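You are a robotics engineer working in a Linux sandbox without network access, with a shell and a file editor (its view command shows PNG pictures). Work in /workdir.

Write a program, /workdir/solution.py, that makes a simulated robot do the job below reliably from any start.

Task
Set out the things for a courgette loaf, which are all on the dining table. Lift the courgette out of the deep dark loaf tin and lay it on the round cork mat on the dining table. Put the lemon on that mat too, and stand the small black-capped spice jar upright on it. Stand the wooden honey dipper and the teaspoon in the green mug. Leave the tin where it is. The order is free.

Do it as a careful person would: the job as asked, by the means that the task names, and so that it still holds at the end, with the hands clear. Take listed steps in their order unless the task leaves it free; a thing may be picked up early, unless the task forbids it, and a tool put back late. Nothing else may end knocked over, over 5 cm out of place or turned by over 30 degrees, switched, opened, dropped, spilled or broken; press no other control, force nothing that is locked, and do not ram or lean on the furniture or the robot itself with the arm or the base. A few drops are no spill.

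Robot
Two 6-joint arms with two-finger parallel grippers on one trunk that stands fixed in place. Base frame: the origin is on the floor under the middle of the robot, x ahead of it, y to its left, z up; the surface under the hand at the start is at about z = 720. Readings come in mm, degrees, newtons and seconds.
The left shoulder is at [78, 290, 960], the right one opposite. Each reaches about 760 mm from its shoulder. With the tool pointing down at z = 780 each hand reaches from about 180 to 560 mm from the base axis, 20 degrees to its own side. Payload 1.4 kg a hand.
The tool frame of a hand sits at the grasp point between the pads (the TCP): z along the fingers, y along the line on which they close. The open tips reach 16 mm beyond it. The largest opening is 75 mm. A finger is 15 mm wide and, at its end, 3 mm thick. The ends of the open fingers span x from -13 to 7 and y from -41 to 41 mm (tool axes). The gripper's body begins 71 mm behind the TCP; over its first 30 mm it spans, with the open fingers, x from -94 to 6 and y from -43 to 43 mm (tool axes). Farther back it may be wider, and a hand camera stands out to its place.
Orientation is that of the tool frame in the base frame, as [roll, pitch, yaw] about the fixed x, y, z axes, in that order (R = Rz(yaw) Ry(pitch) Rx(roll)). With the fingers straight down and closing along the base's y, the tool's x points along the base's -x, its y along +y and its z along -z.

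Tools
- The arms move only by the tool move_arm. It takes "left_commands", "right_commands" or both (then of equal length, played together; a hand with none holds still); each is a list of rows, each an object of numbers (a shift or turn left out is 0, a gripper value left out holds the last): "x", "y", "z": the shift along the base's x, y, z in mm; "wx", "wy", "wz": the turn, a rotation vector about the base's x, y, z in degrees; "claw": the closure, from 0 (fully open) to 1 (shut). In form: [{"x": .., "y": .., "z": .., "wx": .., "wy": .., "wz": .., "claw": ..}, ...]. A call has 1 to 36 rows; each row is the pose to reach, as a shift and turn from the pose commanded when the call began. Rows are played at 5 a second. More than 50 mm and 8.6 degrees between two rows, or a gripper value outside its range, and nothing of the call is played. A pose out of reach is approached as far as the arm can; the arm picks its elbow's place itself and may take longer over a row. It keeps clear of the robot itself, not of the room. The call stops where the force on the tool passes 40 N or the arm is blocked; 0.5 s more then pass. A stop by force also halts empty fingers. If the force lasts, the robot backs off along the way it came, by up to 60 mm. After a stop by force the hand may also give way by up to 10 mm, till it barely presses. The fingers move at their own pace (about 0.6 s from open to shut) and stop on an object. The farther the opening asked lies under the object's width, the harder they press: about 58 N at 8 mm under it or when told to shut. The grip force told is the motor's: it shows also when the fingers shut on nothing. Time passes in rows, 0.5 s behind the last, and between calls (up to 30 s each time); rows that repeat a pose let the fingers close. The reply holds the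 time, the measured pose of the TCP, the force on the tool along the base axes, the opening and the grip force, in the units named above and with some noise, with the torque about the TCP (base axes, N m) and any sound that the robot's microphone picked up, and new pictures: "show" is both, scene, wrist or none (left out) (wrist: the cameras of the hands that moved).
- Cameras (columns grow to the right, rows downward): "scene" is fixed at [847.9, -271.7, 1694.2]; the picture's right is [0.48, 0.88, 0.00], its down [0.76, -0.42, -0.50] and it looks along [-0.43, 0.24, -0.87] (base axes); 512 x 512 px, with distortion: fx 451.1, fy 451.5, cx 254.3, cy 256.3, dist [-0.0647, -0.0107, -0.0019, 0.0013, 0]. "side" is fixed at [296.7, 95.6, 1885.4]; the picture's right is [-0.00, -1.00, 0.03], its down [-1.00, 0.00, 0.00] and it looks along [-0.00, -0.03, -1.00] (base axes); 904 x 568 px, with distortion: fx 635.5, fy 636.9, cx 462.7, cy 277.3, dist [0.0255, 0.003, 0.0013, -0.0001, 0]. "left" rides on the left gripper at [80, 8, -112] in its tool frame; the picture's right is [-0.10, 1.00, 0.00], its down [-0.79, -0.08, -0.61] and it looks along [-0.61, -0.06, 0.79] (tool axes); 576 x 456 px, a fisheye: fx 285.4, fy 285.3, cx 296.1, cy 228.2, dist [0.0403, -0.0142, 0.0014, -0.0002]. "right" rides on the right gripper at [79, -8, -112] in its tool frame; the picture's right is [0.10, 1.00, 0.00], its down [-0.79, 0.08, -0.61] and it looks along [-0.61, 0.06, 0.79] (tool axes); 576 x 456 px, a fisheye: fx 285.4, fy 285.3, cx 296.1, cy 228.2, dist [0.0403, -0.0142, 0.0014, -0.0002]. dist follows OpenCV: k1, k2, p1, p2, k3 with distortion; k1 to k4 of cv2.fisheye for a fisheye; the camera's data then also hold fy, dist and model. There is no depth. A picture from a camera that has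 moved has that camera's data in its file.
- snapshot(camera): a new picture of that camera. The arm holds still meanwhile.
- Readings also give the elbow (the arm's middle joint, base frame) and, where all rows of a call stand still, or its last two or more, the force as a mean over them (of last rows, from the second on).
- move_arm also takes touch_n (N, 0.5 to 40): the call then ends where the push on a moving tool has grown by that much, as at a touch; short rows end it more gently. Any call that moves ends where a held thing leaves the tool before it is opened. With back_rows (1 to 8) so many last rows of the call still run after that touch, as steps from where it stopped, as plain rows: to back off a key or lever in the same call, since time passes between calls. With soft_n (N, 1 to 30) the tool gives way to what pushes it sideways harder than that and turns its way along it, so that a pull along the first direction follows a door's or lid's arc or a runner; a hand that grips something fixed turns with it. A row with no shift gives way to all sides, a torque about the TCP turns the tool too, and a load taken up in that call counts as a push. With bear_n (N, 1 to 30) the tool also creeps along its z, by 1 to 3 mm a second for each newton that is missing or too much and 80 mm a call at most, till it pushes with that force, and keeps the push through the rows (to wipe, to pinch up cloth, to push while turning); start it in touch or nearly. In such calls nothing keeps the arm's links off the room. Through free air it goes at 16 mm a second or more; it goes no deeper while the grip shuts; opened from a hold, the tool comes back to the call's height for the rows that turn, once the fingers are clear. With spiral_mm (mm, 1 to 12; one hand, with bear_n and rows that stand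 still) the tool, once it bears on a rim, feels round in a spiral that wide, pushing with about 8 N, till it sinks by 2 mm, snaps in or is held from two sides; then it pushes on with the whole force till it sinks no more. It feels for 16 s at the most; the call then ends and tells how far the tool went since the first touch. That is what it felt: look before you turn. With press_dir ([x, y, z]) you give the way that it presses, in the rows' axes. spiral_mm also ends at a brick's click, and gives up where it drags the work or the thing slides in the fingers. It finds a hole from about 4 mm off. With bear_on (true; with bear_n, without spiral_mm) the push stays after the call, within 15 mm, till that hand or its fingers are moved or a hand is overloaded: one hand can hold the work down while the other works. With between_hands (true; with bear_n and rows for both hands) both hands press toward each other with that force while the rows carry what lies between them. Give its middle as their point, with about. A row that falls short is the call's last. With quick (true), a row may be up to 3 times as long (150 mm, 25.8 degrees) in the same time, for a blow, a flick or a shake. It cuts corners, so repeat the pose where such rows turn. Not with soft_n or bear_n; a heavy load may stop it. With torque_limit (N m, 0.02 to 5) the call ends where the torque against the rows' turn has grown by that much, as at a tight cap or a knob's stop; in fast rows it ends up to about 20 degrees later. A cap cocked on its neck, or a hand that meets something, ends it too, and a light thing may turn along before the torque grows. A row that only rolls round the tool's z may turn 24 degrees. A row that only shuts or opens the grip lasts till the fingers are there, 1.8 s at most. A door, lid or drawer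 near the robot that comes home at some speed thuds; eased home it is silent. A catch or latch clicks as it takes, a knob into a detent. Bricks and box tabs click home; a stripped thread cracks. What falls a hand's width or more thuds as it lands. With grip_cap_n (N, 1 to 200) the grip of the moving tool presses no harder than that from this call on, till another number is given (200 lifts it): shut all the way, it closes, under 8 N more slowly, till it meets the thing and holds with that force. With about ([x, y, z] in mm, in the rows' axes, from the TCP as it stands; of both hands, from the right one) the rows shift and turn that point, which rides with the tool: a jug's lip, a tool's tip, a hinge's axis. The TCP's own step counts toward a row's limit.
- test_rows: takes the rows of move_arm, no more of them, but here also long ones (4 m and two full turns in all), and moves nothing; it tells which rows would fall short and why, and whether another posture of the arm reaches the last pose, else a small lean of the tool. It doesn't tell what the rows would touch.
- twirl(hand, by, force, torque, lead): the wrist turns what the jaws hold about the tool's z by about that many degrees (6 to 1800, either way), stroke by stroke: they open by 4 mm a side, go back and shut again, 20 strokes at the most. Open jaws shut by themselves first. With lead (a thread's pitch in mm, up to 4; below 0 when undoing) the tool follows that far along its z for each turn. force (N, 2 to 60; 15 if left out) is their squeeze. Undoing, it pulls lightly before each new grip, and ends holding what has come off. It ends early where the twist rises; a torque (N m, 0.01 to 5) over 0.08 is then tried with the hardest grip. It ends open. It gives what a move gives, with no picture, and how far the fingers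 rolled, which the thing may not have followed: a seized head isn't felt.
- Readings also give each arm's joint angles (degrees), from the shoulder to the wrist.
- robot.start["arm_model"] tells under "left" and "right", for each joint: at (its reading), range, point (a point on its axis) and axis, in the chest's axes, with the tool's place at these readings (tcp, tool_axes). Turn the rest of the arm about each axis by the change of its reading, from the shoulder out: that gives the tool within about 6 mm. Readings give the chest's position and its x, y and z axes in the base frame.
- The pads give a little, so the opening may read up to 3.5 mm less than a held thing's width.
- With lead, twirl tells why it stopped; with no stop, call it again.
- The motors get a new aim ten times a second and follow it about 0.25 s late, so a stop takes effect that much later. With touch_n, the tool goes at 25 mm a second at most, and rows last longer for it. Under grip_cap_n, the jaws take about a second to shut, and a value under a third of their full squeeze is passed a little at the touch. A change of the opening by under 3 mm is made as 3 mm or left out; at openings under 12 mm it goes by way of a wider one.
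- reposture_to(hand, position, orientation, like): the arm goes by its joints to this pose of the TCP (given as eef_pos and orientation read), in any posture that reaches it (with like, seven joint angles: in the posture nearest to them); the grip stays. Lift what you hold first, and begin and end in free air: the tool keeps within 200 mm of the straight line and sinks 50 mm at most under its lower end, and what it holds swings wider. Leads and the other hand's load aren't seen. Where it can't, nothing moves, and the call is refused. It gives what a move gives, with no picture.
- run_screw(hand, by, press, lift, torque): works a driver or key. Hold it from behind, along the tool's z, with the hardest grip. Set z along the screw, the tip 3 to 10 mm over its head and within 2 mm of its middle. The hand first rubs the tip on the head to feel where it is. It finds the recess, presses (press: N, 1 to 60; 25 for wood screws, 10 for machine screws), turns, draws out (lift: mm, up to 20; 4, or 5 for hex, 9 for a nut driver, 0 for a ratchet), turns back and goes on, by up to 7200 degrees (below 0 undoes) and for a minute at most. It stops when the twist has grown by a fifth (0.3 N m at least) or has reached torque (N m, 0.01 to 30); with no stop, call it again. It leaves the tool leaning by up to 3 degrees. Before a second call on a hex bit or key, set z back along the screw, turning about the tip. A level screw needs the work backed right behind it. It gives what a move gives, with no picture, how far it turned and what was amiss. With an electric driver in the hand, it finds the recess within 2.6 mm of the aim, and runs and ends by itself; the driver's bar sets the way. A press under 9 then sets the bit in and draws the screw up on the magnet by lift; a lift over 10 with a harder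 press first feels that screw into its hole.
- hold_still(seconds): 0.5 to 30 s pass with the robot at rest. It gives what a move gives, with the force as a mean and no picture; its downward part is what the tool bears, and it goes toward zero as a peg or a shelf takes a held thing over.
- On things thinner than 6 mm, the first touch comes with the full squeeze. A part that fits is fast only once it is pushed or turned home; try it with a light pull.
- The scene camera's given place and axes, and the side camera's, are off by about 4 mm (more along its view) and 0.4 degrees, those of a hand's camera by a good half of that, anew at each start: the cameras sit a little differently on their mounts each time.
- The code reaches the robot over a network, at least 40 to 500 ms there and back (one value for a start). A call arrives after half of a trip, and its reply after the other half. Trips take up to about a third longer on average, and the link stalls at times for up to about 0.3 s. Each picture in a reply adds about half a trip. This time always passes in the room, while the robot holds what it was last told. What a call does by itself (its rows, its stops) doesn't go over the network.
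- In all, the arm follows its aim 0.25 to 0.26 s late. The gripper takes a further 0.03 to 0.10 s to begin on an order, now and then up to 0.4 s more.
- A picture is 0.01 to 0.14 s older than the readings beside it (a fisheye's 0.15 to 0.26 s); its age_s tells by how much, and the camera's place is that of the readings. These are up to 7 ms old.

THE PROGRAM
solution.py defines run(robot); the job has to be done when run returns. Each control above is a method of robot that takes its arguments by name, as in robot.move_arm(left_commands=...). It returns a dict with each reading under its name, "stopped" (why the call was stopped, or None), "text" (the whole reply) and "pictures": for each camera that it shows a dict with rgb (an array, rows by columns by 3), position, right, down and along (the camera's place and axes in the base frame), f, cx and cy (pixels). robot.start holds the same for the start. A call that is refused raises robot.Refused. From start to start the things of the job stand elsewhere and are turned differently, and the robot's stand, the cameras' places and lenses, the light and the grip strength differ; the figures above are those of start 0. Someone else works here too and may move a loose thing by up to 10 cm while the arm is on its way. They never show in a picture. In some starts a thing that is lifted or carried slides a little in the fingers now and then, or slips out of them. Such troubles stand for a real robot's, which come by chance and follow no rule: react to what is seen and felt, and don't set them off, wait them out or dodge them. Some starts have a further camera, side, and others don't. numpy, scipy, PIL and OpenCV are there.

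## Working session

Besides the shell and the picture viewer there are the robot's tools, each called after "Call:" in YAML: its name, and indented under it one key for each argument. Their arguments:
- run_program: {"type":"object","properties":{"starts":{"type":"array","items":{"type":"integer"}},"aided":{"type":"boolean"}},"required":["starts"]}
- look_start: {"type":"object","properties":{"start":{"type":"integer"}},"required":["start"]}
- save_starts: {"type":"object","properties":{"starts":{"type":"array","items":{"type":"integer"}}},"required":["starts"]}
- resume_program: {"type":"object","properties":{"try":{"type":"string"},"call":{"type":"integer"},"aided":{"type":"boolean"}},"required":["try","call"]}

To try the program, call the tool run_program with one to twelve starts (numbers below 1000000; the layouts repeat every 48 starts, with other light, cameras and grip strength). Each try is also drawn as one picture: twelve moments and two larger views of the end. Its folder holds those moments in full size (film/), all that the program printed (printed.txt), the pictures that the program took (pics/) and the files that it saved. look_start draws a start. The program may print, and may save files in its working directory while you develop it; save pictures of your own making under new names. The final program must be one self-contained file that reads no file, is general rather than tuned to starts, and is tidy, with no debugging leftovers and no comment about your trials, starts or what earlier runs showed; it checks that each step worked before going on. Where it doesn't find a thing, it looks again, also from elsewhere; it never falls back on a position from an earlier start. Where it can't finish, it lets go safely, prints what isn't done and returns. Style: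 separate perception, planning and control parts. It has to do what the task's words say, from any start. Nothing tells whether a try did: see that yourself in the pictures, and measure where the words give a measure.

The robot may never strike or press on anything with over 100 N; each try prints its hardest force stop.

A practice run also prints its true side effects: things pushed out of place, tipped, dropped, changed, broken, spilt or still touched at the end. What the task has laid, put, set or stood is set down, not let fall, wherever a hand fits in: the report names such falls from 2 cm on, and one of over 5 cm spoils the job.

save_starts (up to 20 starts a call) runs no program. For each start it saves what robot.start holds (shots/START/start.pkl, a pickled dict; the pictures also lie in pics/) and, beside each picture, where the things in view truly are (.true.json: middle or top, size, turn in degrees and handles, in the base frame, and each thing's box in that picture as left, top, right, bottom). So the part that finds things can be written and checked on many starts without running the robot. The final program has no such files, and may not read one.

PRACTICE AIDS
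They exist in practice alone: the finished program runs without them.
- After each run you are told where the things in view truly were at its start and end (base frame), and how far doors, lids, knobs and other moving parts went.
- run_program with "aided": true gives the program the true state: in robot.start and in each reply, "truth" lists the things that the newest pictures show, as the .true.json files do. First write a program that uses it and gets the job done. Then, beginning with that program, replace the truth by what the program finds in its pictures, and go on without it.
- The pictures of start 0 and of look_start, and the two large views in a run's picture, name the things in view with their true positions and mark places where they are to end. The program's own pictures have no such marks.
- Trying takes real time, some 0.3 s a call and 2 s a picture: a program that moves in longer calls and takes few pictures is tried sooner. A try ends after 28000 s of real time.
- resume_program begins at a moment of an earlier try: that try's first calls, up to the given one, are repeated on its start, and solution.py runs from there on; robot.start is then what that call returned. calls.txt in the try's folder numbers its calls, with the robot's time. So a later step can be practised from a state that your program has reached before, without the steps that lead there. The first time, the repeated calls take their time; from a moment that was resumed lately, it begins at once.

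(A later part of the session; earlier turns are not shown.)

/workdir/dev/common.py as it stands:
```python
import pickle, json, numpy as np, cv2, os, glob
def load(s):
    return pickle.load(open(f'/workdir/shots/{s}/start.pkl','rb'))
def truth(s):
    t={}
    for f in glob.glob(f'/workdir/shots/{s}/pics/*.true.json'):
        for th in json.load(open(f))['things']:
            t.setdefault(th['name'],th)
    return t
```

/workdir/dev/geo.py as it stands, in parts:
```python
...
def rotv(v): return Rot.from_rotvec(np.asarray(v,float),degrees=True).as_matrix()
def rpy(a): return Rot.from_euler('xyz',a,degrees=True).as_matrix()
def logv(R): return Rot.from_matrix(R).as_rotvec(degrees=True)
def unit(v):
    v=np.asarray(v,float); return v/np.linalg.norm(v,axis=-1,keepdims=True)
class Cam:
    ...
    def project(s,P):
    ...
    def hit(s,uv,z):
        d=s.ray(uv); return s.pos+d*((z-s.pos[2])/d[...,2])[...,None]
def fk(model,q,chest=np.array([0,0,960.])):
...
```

```bash
cd /workdir/dev; cat >> geo.py <<'EOF'

SIGN={'left':1,'right':-1}
L1,L2,L3,L4,OFF=264.0,np.hypot(60,245),74.0,166.3,44.0
BEND=np.degrees(np.arctan2(60,245))
def Ry(a): return rotv([0,a,0])
def Rz(a): return rotv([0,0,a])
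def Rx(a): return rotv([a,0,0])
def fk6(h,q):
    """q: azimuth, shoulder, elbow, wrist pitch, wrist yaw, roll (canonical, right-handed)"""
    R=Rz(q[0]); p=np.array([60,300*SIGN[h],960.])+R@[20,0,0]; pts=[p]
    R=R@Ry(q[1]); p=p+R@[0,0,L1]; pts.append(p)
    R=R@Ry(q[2]); p=p+R@[-60,0,245]; pts.append(p)
    R=R@Ry(q[3]); p=p+R@[0,0,L3]; pts.append(p)
    R=R@Rx(q[4])@Rz(q[5]); p=p+R@[OFF,0,L4]
    return p,R,np.array(pts)
def canon(h,j):
    s=SIGN[h]; return np.array([-s*j[0],j[1],j[3],j[4],-s*(j[5]-90),-s*j[6]])
def ik6(h,p,R):
    B=np.array([60,300*SIGN[h],960.]); W=p-R@[OFF,0,L4]-B
    psi=np.degrees(np.arctan2(W[1],W[0])); Rl=Rz(-psi)@R
    z=Rl[:,2]; pitch=np.degrees(np.arctan2(z[0],z[2]))%360
    q5=np.degrees(np.arcsin(-z[1]))
    M=Rx(-q5)@Ry(-pitch)@Rl; q6=np.degrees(np.arctan2(M[1,0],M[0,0]))
    r=np.hypot(W[0],W[1])-20-L3*np.sin(np.radians(pitch)); zz=W[2]-L3*np.cos(np.radians(pitch))
    d=np.hypot(r,zz); c=(d*d-L1*L1-L2*L2)/(2*L1*L2)
    if abs(c)>1: return None
    b=np.arccos(c); q2=np.degrees(np.arctan2(r,zz)-np.arctan2(L2*np.sin(b),L1+L2*np.cos(b)))
    q3=np.degrees(b)+BEND
    return np.array([psi,q2,q3,pitch-q2-q3,q5,q6])
def tool(az,tilt=0,roll=0):
    return Rz(az)@Ry(180-tilt)@Rz(roll)
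EOF
python3 -c "
from common import *; from geo import *
np.set_printoptions(precision=2,suppress=True)
for s in (0,1,5):
  st=load(s)
  for h in ('left','right'):
    q=canon(h,st[h+'_joint angles']); p,R,_=fk6(h,q)
    print(q,p-st[h+'_eef_pos'],logv(R.T@rpy(st[h+'_orientation'])),ik6(h,p,R)-q)
    j=[20,30,0,70,40,120,50]
    p,R,_=fk6(h,canon(h,j)); p2,R2,_,_=fk(st['arm_model'][h],j); print(p-p2,logv(R.T@R2))
"
cat > probe_lib.py <<'EOF'
import pickle
class Arms:
    def __init__(s,robot):
        s.r=robot; s.last=robot.start; s.log=[]
        s.cmd={h:(np.array(robot.start[h+'_eef_pos']),rpy(robot.start[h+'_orientation'])) for h in SIGN}
        s.note('start',robot.start)
    def note(s,tag,rep):
        s.log.append((tag,{h:(s.cmd[h][0].copy(),s.cmd[h][1].copy()) for h in SIGN},dict(rep)))
    def save(s): pickle.dump(s.log,open('log.pkl','wb'))
    def rows(s,h,poses,claw=None):
        p0,R0=s.cmd[h]; out=[]
        for p,R in poses:
            d=p-p0;w=logv(R@R0.T)
            r=dict(x=float(d[0]),y=float(d[1]),z=float(d[2]),wx=float(w[0]),wy=float(w[1]),wz=float(w[2]))
            if claw is not None: r['claw']=claw
            out.append(r)
        return out
    def play(s,h,poses,claw=None,tag='',**kw):
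        for i in range(0,len(poses),36):
            part=poses[i:i+36]
            rep=s.r.move_arm(**{h+'_commands':s.rows(h,part,claw)},**kw)
            s.cmd[h]=part[-1]; s.last=rep; s.note(tag,rep)
            if rep['stopped']: print('STOP',rep['text'])
        return rep
    def joints(s,h,q1,step=40,**kw):
        q0=ik6(h,*s.cmd[h]); n=2
        while True:
            ps=[fk6(h,q0+(q1-q0)*k/n)[:2] for k in range(n+1)]
            if all(np.linalg.norm(a[0]-b[0])<step and np.linalg.norm(logv(a[1].T@b[1]))<8 for a,b in zip(ps,ps[1:])): break
            n+=1
        return s.play(h,ps[1:],**kw)
    def line(s,h,p,step=20,**kw):
        p0,R=s.cmd[h]; n=max(1,int(np.ceil(np.linalg.norm(p-p0)/step)))
        return s.play(h,[(p0+(p-p0)*k/n,R) for k in range(1,n+1)],**kw)
    def snap(s,c):
        rep=s.r.snapshot(camera=c); s.note('snap',rep); return rep
EOF
cat > probe1.py <<'EOF'
def run(robot):
    np.set_printoptions(precision=1,suppress=True)
    A=Arms(robot)
    park={h:np.array([SIGN[h]*60,-5,95,80,0,0.]) for h in SIGN}
    for h in SIGN:
        r=A.joints(h,park[h],tag='park')
    print(r['text'])
    r=A.snap('scene'); print(r.keys()); A.snap('side')
    rng=np.random.default_rng(int(robot.start['left_eef_pos'][0]*10))
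    for h in SIGN:
        n=0
        while n<14:
            p=np.array([rng.uniform(260,640),SIGN[h]*rng.uniform(-120,330),rng.uniform(880,940)])
            az=np.degrees(np.arctan2(p[1]-300*SIGN[h],p[0]-60))
            R=Rz(az)@Ry(180-rng.uniform(0,50))@Rx(rng.uniform(-20,20))@Rz(rng.uniform(-100,100))
            q=ik6(h,p,R)
            if q is None or q[2]<30 or abs(q[3])>84 or abs(q[5])>112: continue
            q0=ik6(h,*A.cmd[h])
            if min(fk6(h,q0+(q-q0)*t)[0][2] for t in np.linspace(0,1,10))<870: continue
            n+=1
            r=A.joints(h,q,tag='view')
            r1=A.snap(h)
            print(h,q,'dq',canon(h,r[h+'_joint angles'])-q,'dp',np.array(r[h+'_eef_pos'])-p,'F',r[h+'_contact_force'],r['time_s'],r1.get('time_s'))
        A.joints(h,park[h],tag='park')
    A.save()
EOF
cat geo.py probe_lib.py probe1.py > ../solution.py
```

```text
[-28.8  12.1  86.7  81.1  -0.2 -28.8] [ 0.28 -0.05 -0.19] [ 0.03 -0.02 -0.  ] [-0. -0.  0. -0.  0. -0.]
[-0.06  0.03 -0.06] [ 0.   -0.01  0.01]
[42.5 13.8 84.6 81.4  0.3 42.3] [ 0.04 -0.01 -0.02] [ 0.01 -0.05 -0.  ] [ 0.  0.  0.  0.  0. -0.]
[-0.02 -0.03  0.02] [-0. -0.  0.]
[31.1  4.8 95.4 79.4 -0.5 30.9] [-0.5   0.03  0.09] [ 0.03 -0.01  0.  ] [-0.  0. -0.  0. -0. -0.]
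[ 0.01 -0.1   0.01] [-0.  0. -0.]
[26.1  7.7 85.7 86.2 -0.4 26.1] [-0.05 -0.1  -0.25] [-0.06 -0.12 -0.  ] [ 0.  0. -0.  0. -0.  0.]
[ 0.   -0.07  0.06] [ 0.01  0.   -0.01]
[26.   5.5 95.1 79.3 -0.7 25.8] [-0.13  0.22 -0.03] [-0.03 -0.01  0.  ] [-0. -0.  0. -0.  0.  0.]
[-0.07 -0.01  0.06] [-0.    0.    0.01]
[22.4  1.9 91.5 86.6 -0.3 22.6] [-0.14  0.27 -0.29] [-0.02 -0.12 -0.  ] [ 0. -0.  0. -0. -0.  0.]
[-0.06 -0.03 -0.03] [ 0.   -0.    0.01]
```

Call:
run_program:
  starts: [1]
  aided: true

```text
start 1: the program ran to its end; ended at 127 s after 62 calls; force stops 0; side effects: none; picture: runs/004_start1/film.png
truly, at the start (base frame, mm): courgette middle [420.0, 60.0, 747.0], turned -90.0 degrees; round place mat middle [560.0, -280.0, 723.0], turned -90.0 degrees; lemon middle [247.0, -62.0, 748.0], turned 176.0 degrees; jar of cinnamon middle [619.0, -17.0, 762.0], turned 71.0 degrees; honey dipper middle [585.0, 236.0, 732.0], turned 50.0 degrees; stoneware mug middle [659.0, 105.0, 764.0], turned 12.0 degrees; teaspoon middle [319.0, 78.0, 727.0], turned -83.0 degrees; loaf tin middle [420.0, 60.0, 755.0], turned -90.0 degrees
truly, at the end (base frame, mm): courgette middle [420.0, 60.0, 747.0], turned -90.0 degrees; round place mat middle [560.0, -280.0, 723.0], turned -90.0 degrees; lemon middle [247.0, -62.0, 748.0], turned 176.0 degrees; jar of cinnamon middle [619.0, -17.0, 762.0], turned 71.0 degrees; honey dipper middle [585.0, 236.0, 732.0], turned 50.0 degrees; stoneware mug middle [659.0, 105.0, 764.0], turned 12.0 degrees; teaspoon middle [319.0, 78.0, 727.0], turned -83.0 degrees
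 0.4 -0.2 -0.3  0.5  0.2] dp [ 1.2 -2.  -0.8] F [0.5, -1.1, -0.7] 42.2 None
left [-11.9  20.4  97.9  32.6 -18.  -87.1] dq [ 0.3 -0.4  0.   0.1  0.4  0.4] dp [-0.7  0.8  2.6] F [2.0, -0.6, 0.7] 44.5 None
left [ 16.7  -5.5 129.5  27.4  10.3 -55.6] dq [-0.3  0.6 -0.4  0.3 -0.3 -0.6] dp [ 0.9 -0.6 -1.8] F [4.0, 0.3, 1.1] 46.8 None
left [-37.5  21.   98.5  18.    5.8  24.9] dq [ 0.1 -0.9  1.  -0.1  0.3 -0.6] dp [-4.2  2.2  0.1] F [-2.6, 1.9, -0.6] 51.3 None
left [  3.2 -16.8 138.6  12.8   7.1  33.6] dq [-0.2  0.3 -0.5  0.7 -0.1 -0.3] dp [-0.2 -0.9  0.2] F [4.0, -1.5, 1.5] 54.4 None
left [-17.1  18.3 102.5  53.2  -1.6  12.1] dq [ 0.3 -0.5  0.6 -0.2  0.3  0.5] dp [-1.4  1.3  0.4] F [-6.1, 2.7, -1.4] 56.7 None
right [  5.  -12.7 140.3  10.3 -17.7 -49.9] dq [-0.2  0.6 -0.5  0.5  0.3  0.3] dp [ 0.7 -2.4 -1.4] F [4.9, 0.3, 0.4] 64.1 None
right [  9.6  19.5 110.2   4.   18.6  39.1] dq [-0.4 -0.7  0.4  0.1 -0.5 -0.4] dp [-1.8 -1.9  2.1] F [-6.5, -0.8, -0.6] 67.7 None
right [ 67.5  22.1  93.4  64.6  17.1 -54.5] dq [-0.2 -0.3  0.2  0.1  0.2  0.3] dp [ 0.8 -2.3  1.2] F [0.1, -0.1, -1.0] 72.9 None
right [15.5 22.  94.  31.5 -7.1 31.1] dq [-0.1 -0.2 -0.   0.6  0.1 -0.6] dp [-1.4 -1.5  1.3] F [1.1, 0.8, 1.3] 77.9 None
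right [ 31.2  28.9  81.1  50.9 -14.9 -48.5] dq [-0.2 -0.6  0.4 -0.1  0.2  0.2] dp [ 0.3 -1.7  2.6] F [-5.8, -4.2, -1.6] 81.4 None
right [ -4.6  -0.8 123.2  32.8  11.8  96.4] dq [ 0.   0.5 -0.1 -0.2 -0.5 -0.7] dp [ 0.4  2.  -2.2] F [3.9, 0.5, -1.1] 87.1 None
right [ 28.9  -2.2 130.3  10.6   4.2  36. ] dq [-0.   0.7 -0.7  0.7  0.4  0.4] dp [ 1.1 -1.  -2.1] F [2.0, 1.0, -1.1] 90.6 None
right [ 27.4   5.8 110.5  62.4  -3.1 -69.3] dq [ 0.2 -0.4  0.6 -0.3  0.3  0.2] dp [-1.1 -0.7  0.1] F [-0.2, -0.3, -1.2] 94.7 None
right [ 0.7 58.7 34.  57.5 -5.3 18.9] dq [ 0.1 -0.5  0.6 -0.1  0.1 -0.4] dp [-1.  -0.   0.9] F [-15.2, -0.1, -3.9] 98.8 None
right [ 43.4  20.2  95.7  54.2  16.5 -52.6] dq [-0.2  0.8 -0.4  0.2 -0.6  0.1] dp [ 0.3  0.8 -4. ] F [3.1, 3.0, 0.3] 103.0 None
right [-7.  22.9 94.4 38.9 -1.5 80.9] dq [ 0.1 -0.5 -0.2  0.4  0.3 -0.3] dp [-0.4 -0.2  3.7] F [-1.1, 0.3, 1.0] 108.8 None
right [ 20.5  42.6  62.5  71.8   2.2 -40.6] dq [-0.3 -0.7  0.8 -0.4 -0.4  0.1] dp [-0.6 -0.7  2. ] F [-9.0, -3.4, -2.2] 113.7 None
right [ -3.2 -23.5 156.8   0.   -2.5  83.3] dq [ 0.2  0.5 -0.4  0.4  0.1 -0.3] dp [ 0.5  1.  -0.8] F [4.4, -0.1, 1.8] 118.9 None
right [-13.1 -30.9 153.   19.8 -20.8 -40.1] dq [-0.1  0.2  0.4 -0.4  0.2  0.3] dp [-1.2 -0.3 -2.9] F [1.7, 0.7, -1.9] 122.9 None
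```

```bash
cd /workdir; ls runs/004_start1 runs/004_start1/pics | head -40; head -30 runs/004_start1/printed.txt; head -8 runs/004_start1/calls.txt; cd dev; python3 -c "
from common import *; from geo import *
L=pickle.load(open('../runs/004_start1/log.pkl','rb'))
print(L[2][2].keys()); print(L[3][2].keys()); print(L[3][2]['text'])
ims=[l[2]['pictures']['left']['rgb'] for l in L if l[0]=='snap' and 'left' in l[2]['pictures']][:6]+[l[2]['pictures']['right']['rgb'] for l in L if l[0]=='snap' and 'right' in l[2]['pictures']][:3]
cv2.imwrite('a.png',np.vstack([np.hstack(ims[i*3:i*3+3]) for i in range(3)])[:,:,::-1])
print(L[6][2]['truth'])
"
```

```text
runs/004_start1:
calls.txt
film
film.png
log.pkl
pics
printed.txt
solution.py

runs/004_start1/pics:
000_left.json
000_left.png
000_right.json
000_right.png
000_scene.json
000_scene.png
000_side.json
000_side.png
004_scene.json
004_scene.png
005_side.json
005_side.png
007_left.json
007_left.png
010_left.json
010_left.png
012_left.json
012_left.png
015_left.json
015_left.png
017_left.json
017_left.png
020_left.json
020_left.png
022_left.json
022_left.png
025_left.json
025_left.png
028_left.json
028_left.png
time_s: 5.3
left_eef_pos: [179.7, 508.8, 1036.0]
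left_orientation: [179.6, 9.4, -120.3]
left_contact_force: [0.4, -0.2, -1.7]
left_torque: [0.03, 0.01, -0.08]
left_gripper_width: 75.0
left_finger_force: 0.1
left_joint angles: [-59.9, -4.5, 0.0, 95.2, 79.9, 90.3, -0.2]
left_elbow: [60.1, 299.0, 1222.8]
right_eef_pos: [180.8, -508.8, 1038.2]
right_orientation: [-179.8, 9.5, 119.9]
right_contact_force: [3.9, -3.9, 2.5]
right_torque: [-0.01, -0.02, -0.06]
right_gripper_width: 75.0
right_finger_force: 0.0
right_joint angles: [-59.9, -4.4, 0.0, 94.6, 80.3, 90.2, 0.2]
right_elbow: [60.2, -300.1, 1222.9]
right joints allow a turn about the tool's z of: [120.0, -120.0]
chest position: [-0.0, 0.0, 959.9]
chest axes: [[1.0, 0.0, 0.0], [0.0, 1.0, 0.0], [0.0, 0.0, 1.0]]
dict_keys(['stopped', 'text', 'taken', 'truth', 'pictures'])
left [ -1.   -1.2 135.    0.9   5.8 -80.1] dq [ 0.  -0.5 -0.4  0.7 -0.1  0.3] dp [0.7 0.8 4.1] F [0.2, -0.8, 3.7] 9.3 None
left [-27.4  43.8  62.8  56.3  11.9  36. ] dq [ 0.1 -0.9  0.8 -0.5 -0.5 -0.5] dp [0.2 1.8 3.4] F [-10.2, 6.1, -2.5] 14.0 None
left [-13.   43.5  66.1  53.2   5.  -67.6] dq [-0.2 -0.3 -0.4  0.3  0.1  0.6] dp [-0.1 -2.1  4.1] F [2.9, -0.9, 1.0] 18.1 None
left [-22.9   0.8 129.3   1.1   9.1  33. ] dq [ 0.1  0.5 -0.2  0.2 -0.3 -0.4] dp [ 0.2  1.5 -3. ] F [3.8, -1.1, 1.1] 22.4 None
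left [  1.8  -0.1 121.2  27.4  17.2  81.9] dq [-0.5  0.3  0.9 -0.8 -0.8 -0.7] dp [-2.2 -0.9 -6.6] F [-2.5, -1.9, -3.3] 24.6 None
left [ -7.   15.7 117.   17.5  15.6 -69.7] dq [ 0.2 -0.7  0.6  0.2  0.3  0.5] dp [-3.1  1.7  1.2] F [-3.8, 1.1, 1.3] 29.5 None
left [-50.3  20.3  93.8  47.7  -3.7 -17.2] dq [ 0.1 -0.4  0.5 -0.4  0.3 -0.5] dp [-0.6 -0.   0.7] F [-4.2, 5.8, -1.8] 33.0 None
left [-55.7  13.3 126.   -3.6  21.6  73.2] dq [ 0.2  0.8 -0.3  0.1 -0.1 -0.5] dp [ 1.8  1.2 -4.7] F [3.0, -2.4, -0.8] 36.9 None
left [  7.8  -2.1 128.5  27.8   6.5 -28.4] dq [-0.2  0.4 -0.2 -0.3  0.5  0.2] dp [ 1.2 -2.  -0.8] F [0.5, -1.1, -0.7] 42.2 None
1 2.3 s move_arm
2 5.3 s move_arm
3 5.6 s snapshot
4 6.0 s snapshot
5 9.3 s move_arm
6 9.5 s snapshot
7 14.0 s move_arm
8 14.2 s snapshot
dict_keys(['stopped', 'text', 'time_s', 'left_eef_pos', 'left_orientation', 'left_contact_force', 'left_torque', 'left_gripper_width', 'left_finger_force', 'left_joint angles', 'left_elbow', 'right_eef_pos', 'right_orientation', 'right_contact_force', 'right_torque', 'right_gripper_width', 'right_finger_force', 'right_joint angles', 'right_elbow', "right joints allow a turn about the tool's z of", 'chest position', 'chest axes', 'truth', 'pictures'])
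dict_keys(['stopped', 'text', 'taken', 'truth', 'pictures'])
taken
[{'name': 'courgette', 'centre': [420.0, 60.0, 747.0], 'size': [209.0, 47.0, 46.0], 'yaw': -90.0, 'tilt': 0, 'foot_top_z': [724.0, 770.0]}, {'name': 'round place mat', 'centre': [560.0, -280.0, 723.0], 'size': [360.0, 360.0, 6.0], 'yaw': -90.0, 'tilt': 0, 'foot_top_z': [720.0, 726.0]}, {'name': 'lemon', 'centre': [247.0, -62.0, 748.0], 'size': [84.0, 58.0, 57.0], 'yaw': 176.0, 'tilt': 0, 'foot_top_z': [720.0, 777.0]}, {'name': 'jar of cinnamon', 'centre': [619.0, -17.0, 762.0], 'size': [44.0, 44.0, 85.0], 'yaw': 71.0, 'tilt': 0, 'foot_top_z': [720.0, 805.0]}, {'name': 'honey dipper', 'centre': [585.0, 236.0, 732.0], 'size': [140.0, 24.0, 24.0], 'yaw': 50.0, 'tilt': 0, 'foot_top_z': [720.0, 744.0]}, {'name': 'stoneware mug', 'centre': [659.0, 105.0, 764.0], 'size': [115.0, 76.0, 88.0], 'yaw': 12.0, 'tilt': 0, 'foot_top_z': [720.0, 808.0], 'handles': [[708.0, 115.0, 770.0]]}, {'name': 'teaspoon', 'centre': [319.0, 78.0, 727.0], 'size': [140.0, 29.0, 14.0], 'yaw': -83.0, 'tilt': 0, 'foot_top_z': [720.0, 734.0], 'handles': [[317.0, 97.0, 727.0]]}, {'name': 'loaf tin', 'centre': [420.0, 60.0, 755.0], 'size': [250.0, 130.0, 70.0], 'yaw': -90.0, 'tilt': 0, 'foot_top_z': [720.0, 790.0]}, {'name': 'orange', 'centre': [750.0, 0.0, 755.0], 'size': [76.0, 76.0, 70.0], 'yaw': -90.0, 'tilt': 0, 'foot_top_z': [720.0, 790.0]}]
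```

View /workdir/dev/a.png

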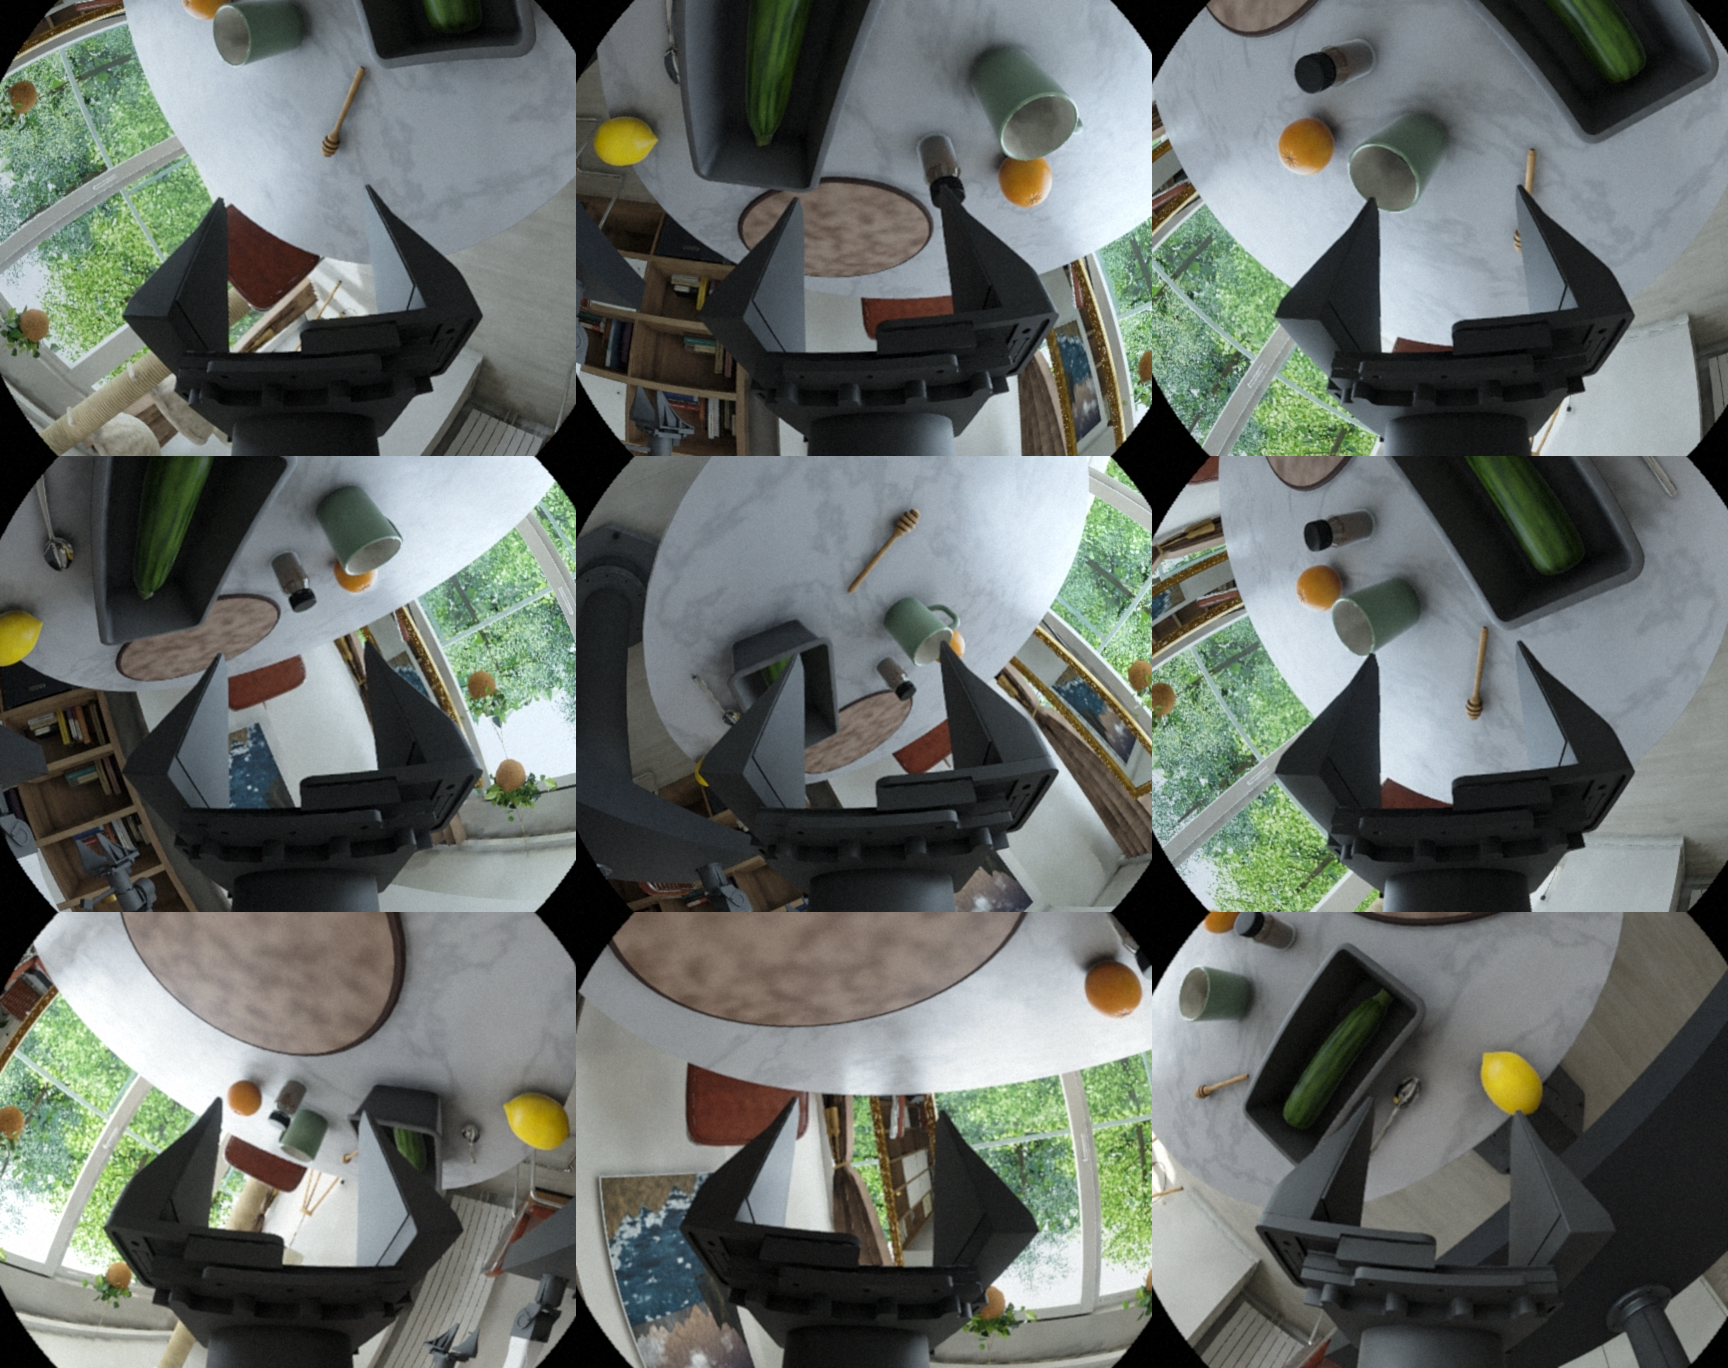

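```bash
cd /workdir/dev; cat > t1.py <<'EOF'
from common import *; from geo import *
L=pickle.load(open('../runs/004_start1/log.pkl','rb'))
pics=[(c,p) for l in L if l[0]=='snap' for c,p in l[2]['pictures'].items()]
xs=np.arange(1000,150,-2.);ys=np.arange(520,-620,-2.)
X,Y=np.meshgrid(xs,ys,indexing='ij');P=np.stack([X,Y,X*0+720],-1)
out=[]
for i in (0,1,2,3,4,6):
    c=Cam(pics[i][1]); uv=c.project(P).astype(np.float32)
    im=cv2.remap(c.rgb,uv[...,0],uv[...,1],cv2.INTER_LINEAR)
    g=np.log(im.astype(np.float32).mean(-1)+5)
    b=cv2.GaussianBlur(g,(0,0),1.5)-cv2.GaussianBlur(g,(0,0),8)
    out.append(np.clip(128+b*2000,0,255).astype(np.uint8))
cv2.imwrite('a.png',np.vstack([np.hstack(out[:3]),np.hstack(out[3:])]))
EOF
python3 t1.py
```

```text
(no output)
```

View /workdir/dev/a.png

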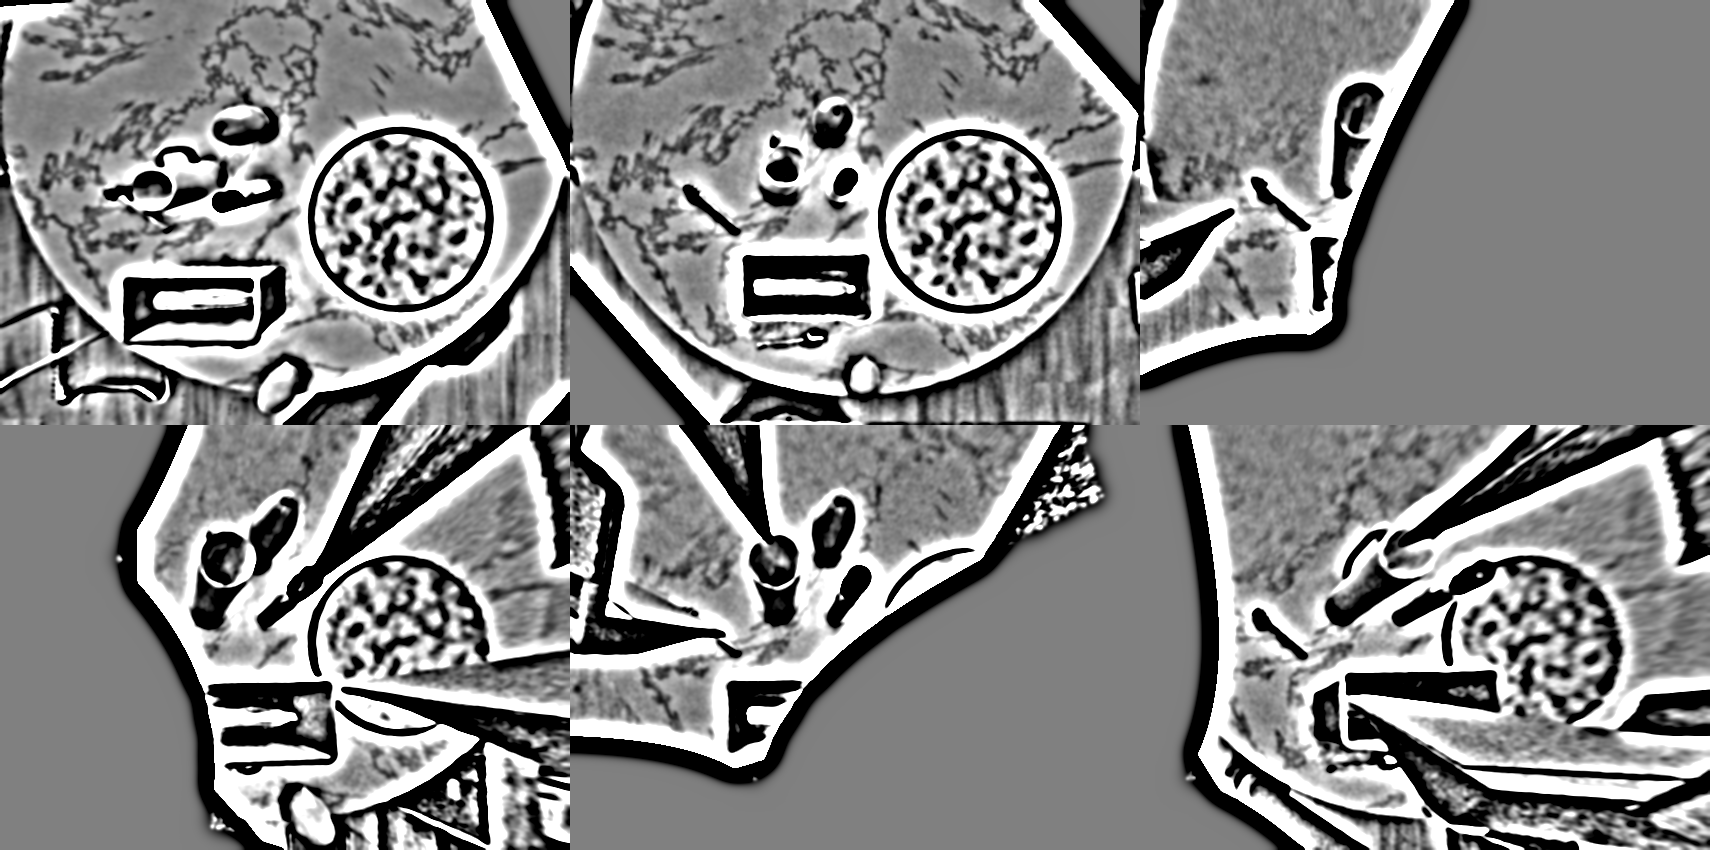

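```bash
cd /workdir/dev; cat > reg.py <<'EOF'
from geo import *
import copy
from scipy.optimize import least_squares
TZ=720.
def blur(a,s): return cv2.GaussianBlur(a,(0,0),s)
def sample(img,uv):
    uv=np.asarray(uv,np.float32); sh=uv.shape[:-1]
    m=uv.reshape(-1,uv.shape[-2],2) if uv.ndim>2 else uv.reshape(1,-1,2)
    o=cv2.remap(img,m[...,0].copy(),m[...,1].copy(),cv2.INTER_LINEAR,borderValue=0)
    return o.reshape(sh+img.shape[2:])
def loggray(rgb): return np.log(rgb.astype(np.float32).mean(-1)+5)
def ring(c,r,z,n):
    a=np.linspace(0,2*np.pi,n,endpoint=False)
    return np.stack([c[0]+r*np.cos(a),c[1]+r*np.sin(a),a*0+z],-1),np.stack([np.cos(a),np.sin(a),a*0],-1)
def moved(cam,d):
    c=copy.copy(cam); c.pos=cam.pos+d[:3]; c.R=rotv(d[3:])@cam.R; return c
def normals(cam,P,N):
    T=np.cross([0,0,1.],N); t=unit(cam.project(P+T)-cam.project(P)); n=np.stack([t[:,1],-t[:,0]],-1)
    return n*np.sign(((cam.project(P+N)-cam.project(P))*n).sum(-1))[:,None]
def inside(cam,uv,m=4):
    h,w=cam.rgb.shape[:2]; ok=(uv[...,0]>m)&(uv[...,0]<w-1-m)&(uv[...,1]>m)&(uv[...,1]<h-1-m)
    if cam.fish: ok&=np.linalg.norm(uv-cam.c,axis=-1)<300-m
    return ok
def edge_pts(cam,g,P,N,reach,sign=0):
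    uv=cam.project(P); n=normals(cam,P,N); s=np.arange(-reach,reach+.1,.25)
    pr=sample(g,uv[:,None]+(s[None,:,None]+.75)*n[:,None])-sample(g,uv[:,None]+(s[None,:,None]-.75)*n[:,None])
    pr=np.abs(pr) if sign==0 else pr*sign
    k=pr.argmax(1); return uv+s[k,None]*n,n,pr.max(1),inside(cam,uv,reach+3)
def fit_circle(cam,c,r,z,sign=0):
    g=blur(loggray(cam.rgb),.8); x=np.array([*c,r],float)
    for reach in (12,5,3):
        P,N=ring(x,x[2],z,300); q,n,w,ok=edge_pts(cam,g,P,N,reach,sign); ok&=w>.03
        H=cam.hit(q[ok],z)
        x=least_squares(lambda x:np.hypot(H[:,0]-x[0],H[:,1]-x[1])-x[2],x,loss='cauchy',f_scale=reach/2).x
    return x
EOF
cat > t2.py <<'EOF'
from common import *; from reg import *
np.set_printoptions(precision=1,suppress=True)
A=[]
for s in range(40):
    st=load(s); t=truth(s); m=np.array(t['round place mat']['centre'][:2]); tc=m+[190,280]
    row=[]
    for c in ('scene','side'):
        cam=Cam(st['pictures'][c])
        row+=list(fit_circle(cam,tc,550,720)-[*tc,0])+list(fit_circle(cam,m,180,724,1)-[*m,0])
    A.append(row)
    if s<14: print(s,np.array(row))
print(np.median(A,0),np.std(A,0))
EOF
python3 t2.py
```

```text
0 [ 41.9 -48.9 564.5  10.5   4.4 179.2 -18.1  15.2 526.1  -1.5   2.5 180.2]
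1 [ 33.8 -52.3 570.9   3.4  -3.2 182.   27.1 -46.6 567.3  -2.3   2.8 180.8]
2 [ 23.  -67.4 555.5  -0.1  -9.4 177.8 -15.5   7.3 539.6  -3.3   1.1 182. ]
3 [ 23.5 -56.5 569.4  -6.5  -5.2 182.   18.2 -15.1 556.6  -5.2  -3.7 180.5]
4 [ 18.5 -56.5 567.   -8.3  -4.8 182.   71.6 -40.2 606.8  -0.8   3.1 181.2]
5 [ 42.7 -45.8 568.8   9.6   4.5 180.2   7.3  23.2 549.8  -2.1  -6.3 181.6]
6 [-73.3   4.9 496.9  -1.4 -10.1 180.7   6.    6.2 528.3  -0.8  -1.2 180.3]
7 [ 18.9 -51.3 565.5  -7.6  -0.5 180.4  28.6 -53.8 568.1  -1.6  -3.2 181.1]
8 [ 32.3 -47.  565.2   3.8   4.2 180.  -11.2 -24.  528.8  -4.    7.3 180.8]
9 [ 19.7 -28.2 577.5 -12.2  13.  182.3  27.3 -42.9 563.5  -0.    2.  180.9]
10 [ 35.4 -43.2 571.1   2.6   8.1 182.    2.6 -17.9 543.3   1.4   4.9 181.3]
11 [ 28.4 -49.9 570.4  -1.7  -0.2 181.4  32.6 -47.  569.    0.9   3.9 181.8]
12 [ 32.1 -58.9 567.1   3.2  -7.1 181.   23.6 -54.4 566.5  -4.5  -4.8 180.7]
13 [ 26.4 -57.5 564.4  -1.3  -4.2 180.5  27.9 -48.6 567.3  -3.3   2.7 180.6]
[ 28.2 -47.7 567.1   0.    1.1 181.    8.7 -22.7 553.7  -1.1   1.5 180.8] [21.2 18.  17.8  5.7  6.2  1.2 19.9 24.  17.3  3.3  3.8  0.5]
```

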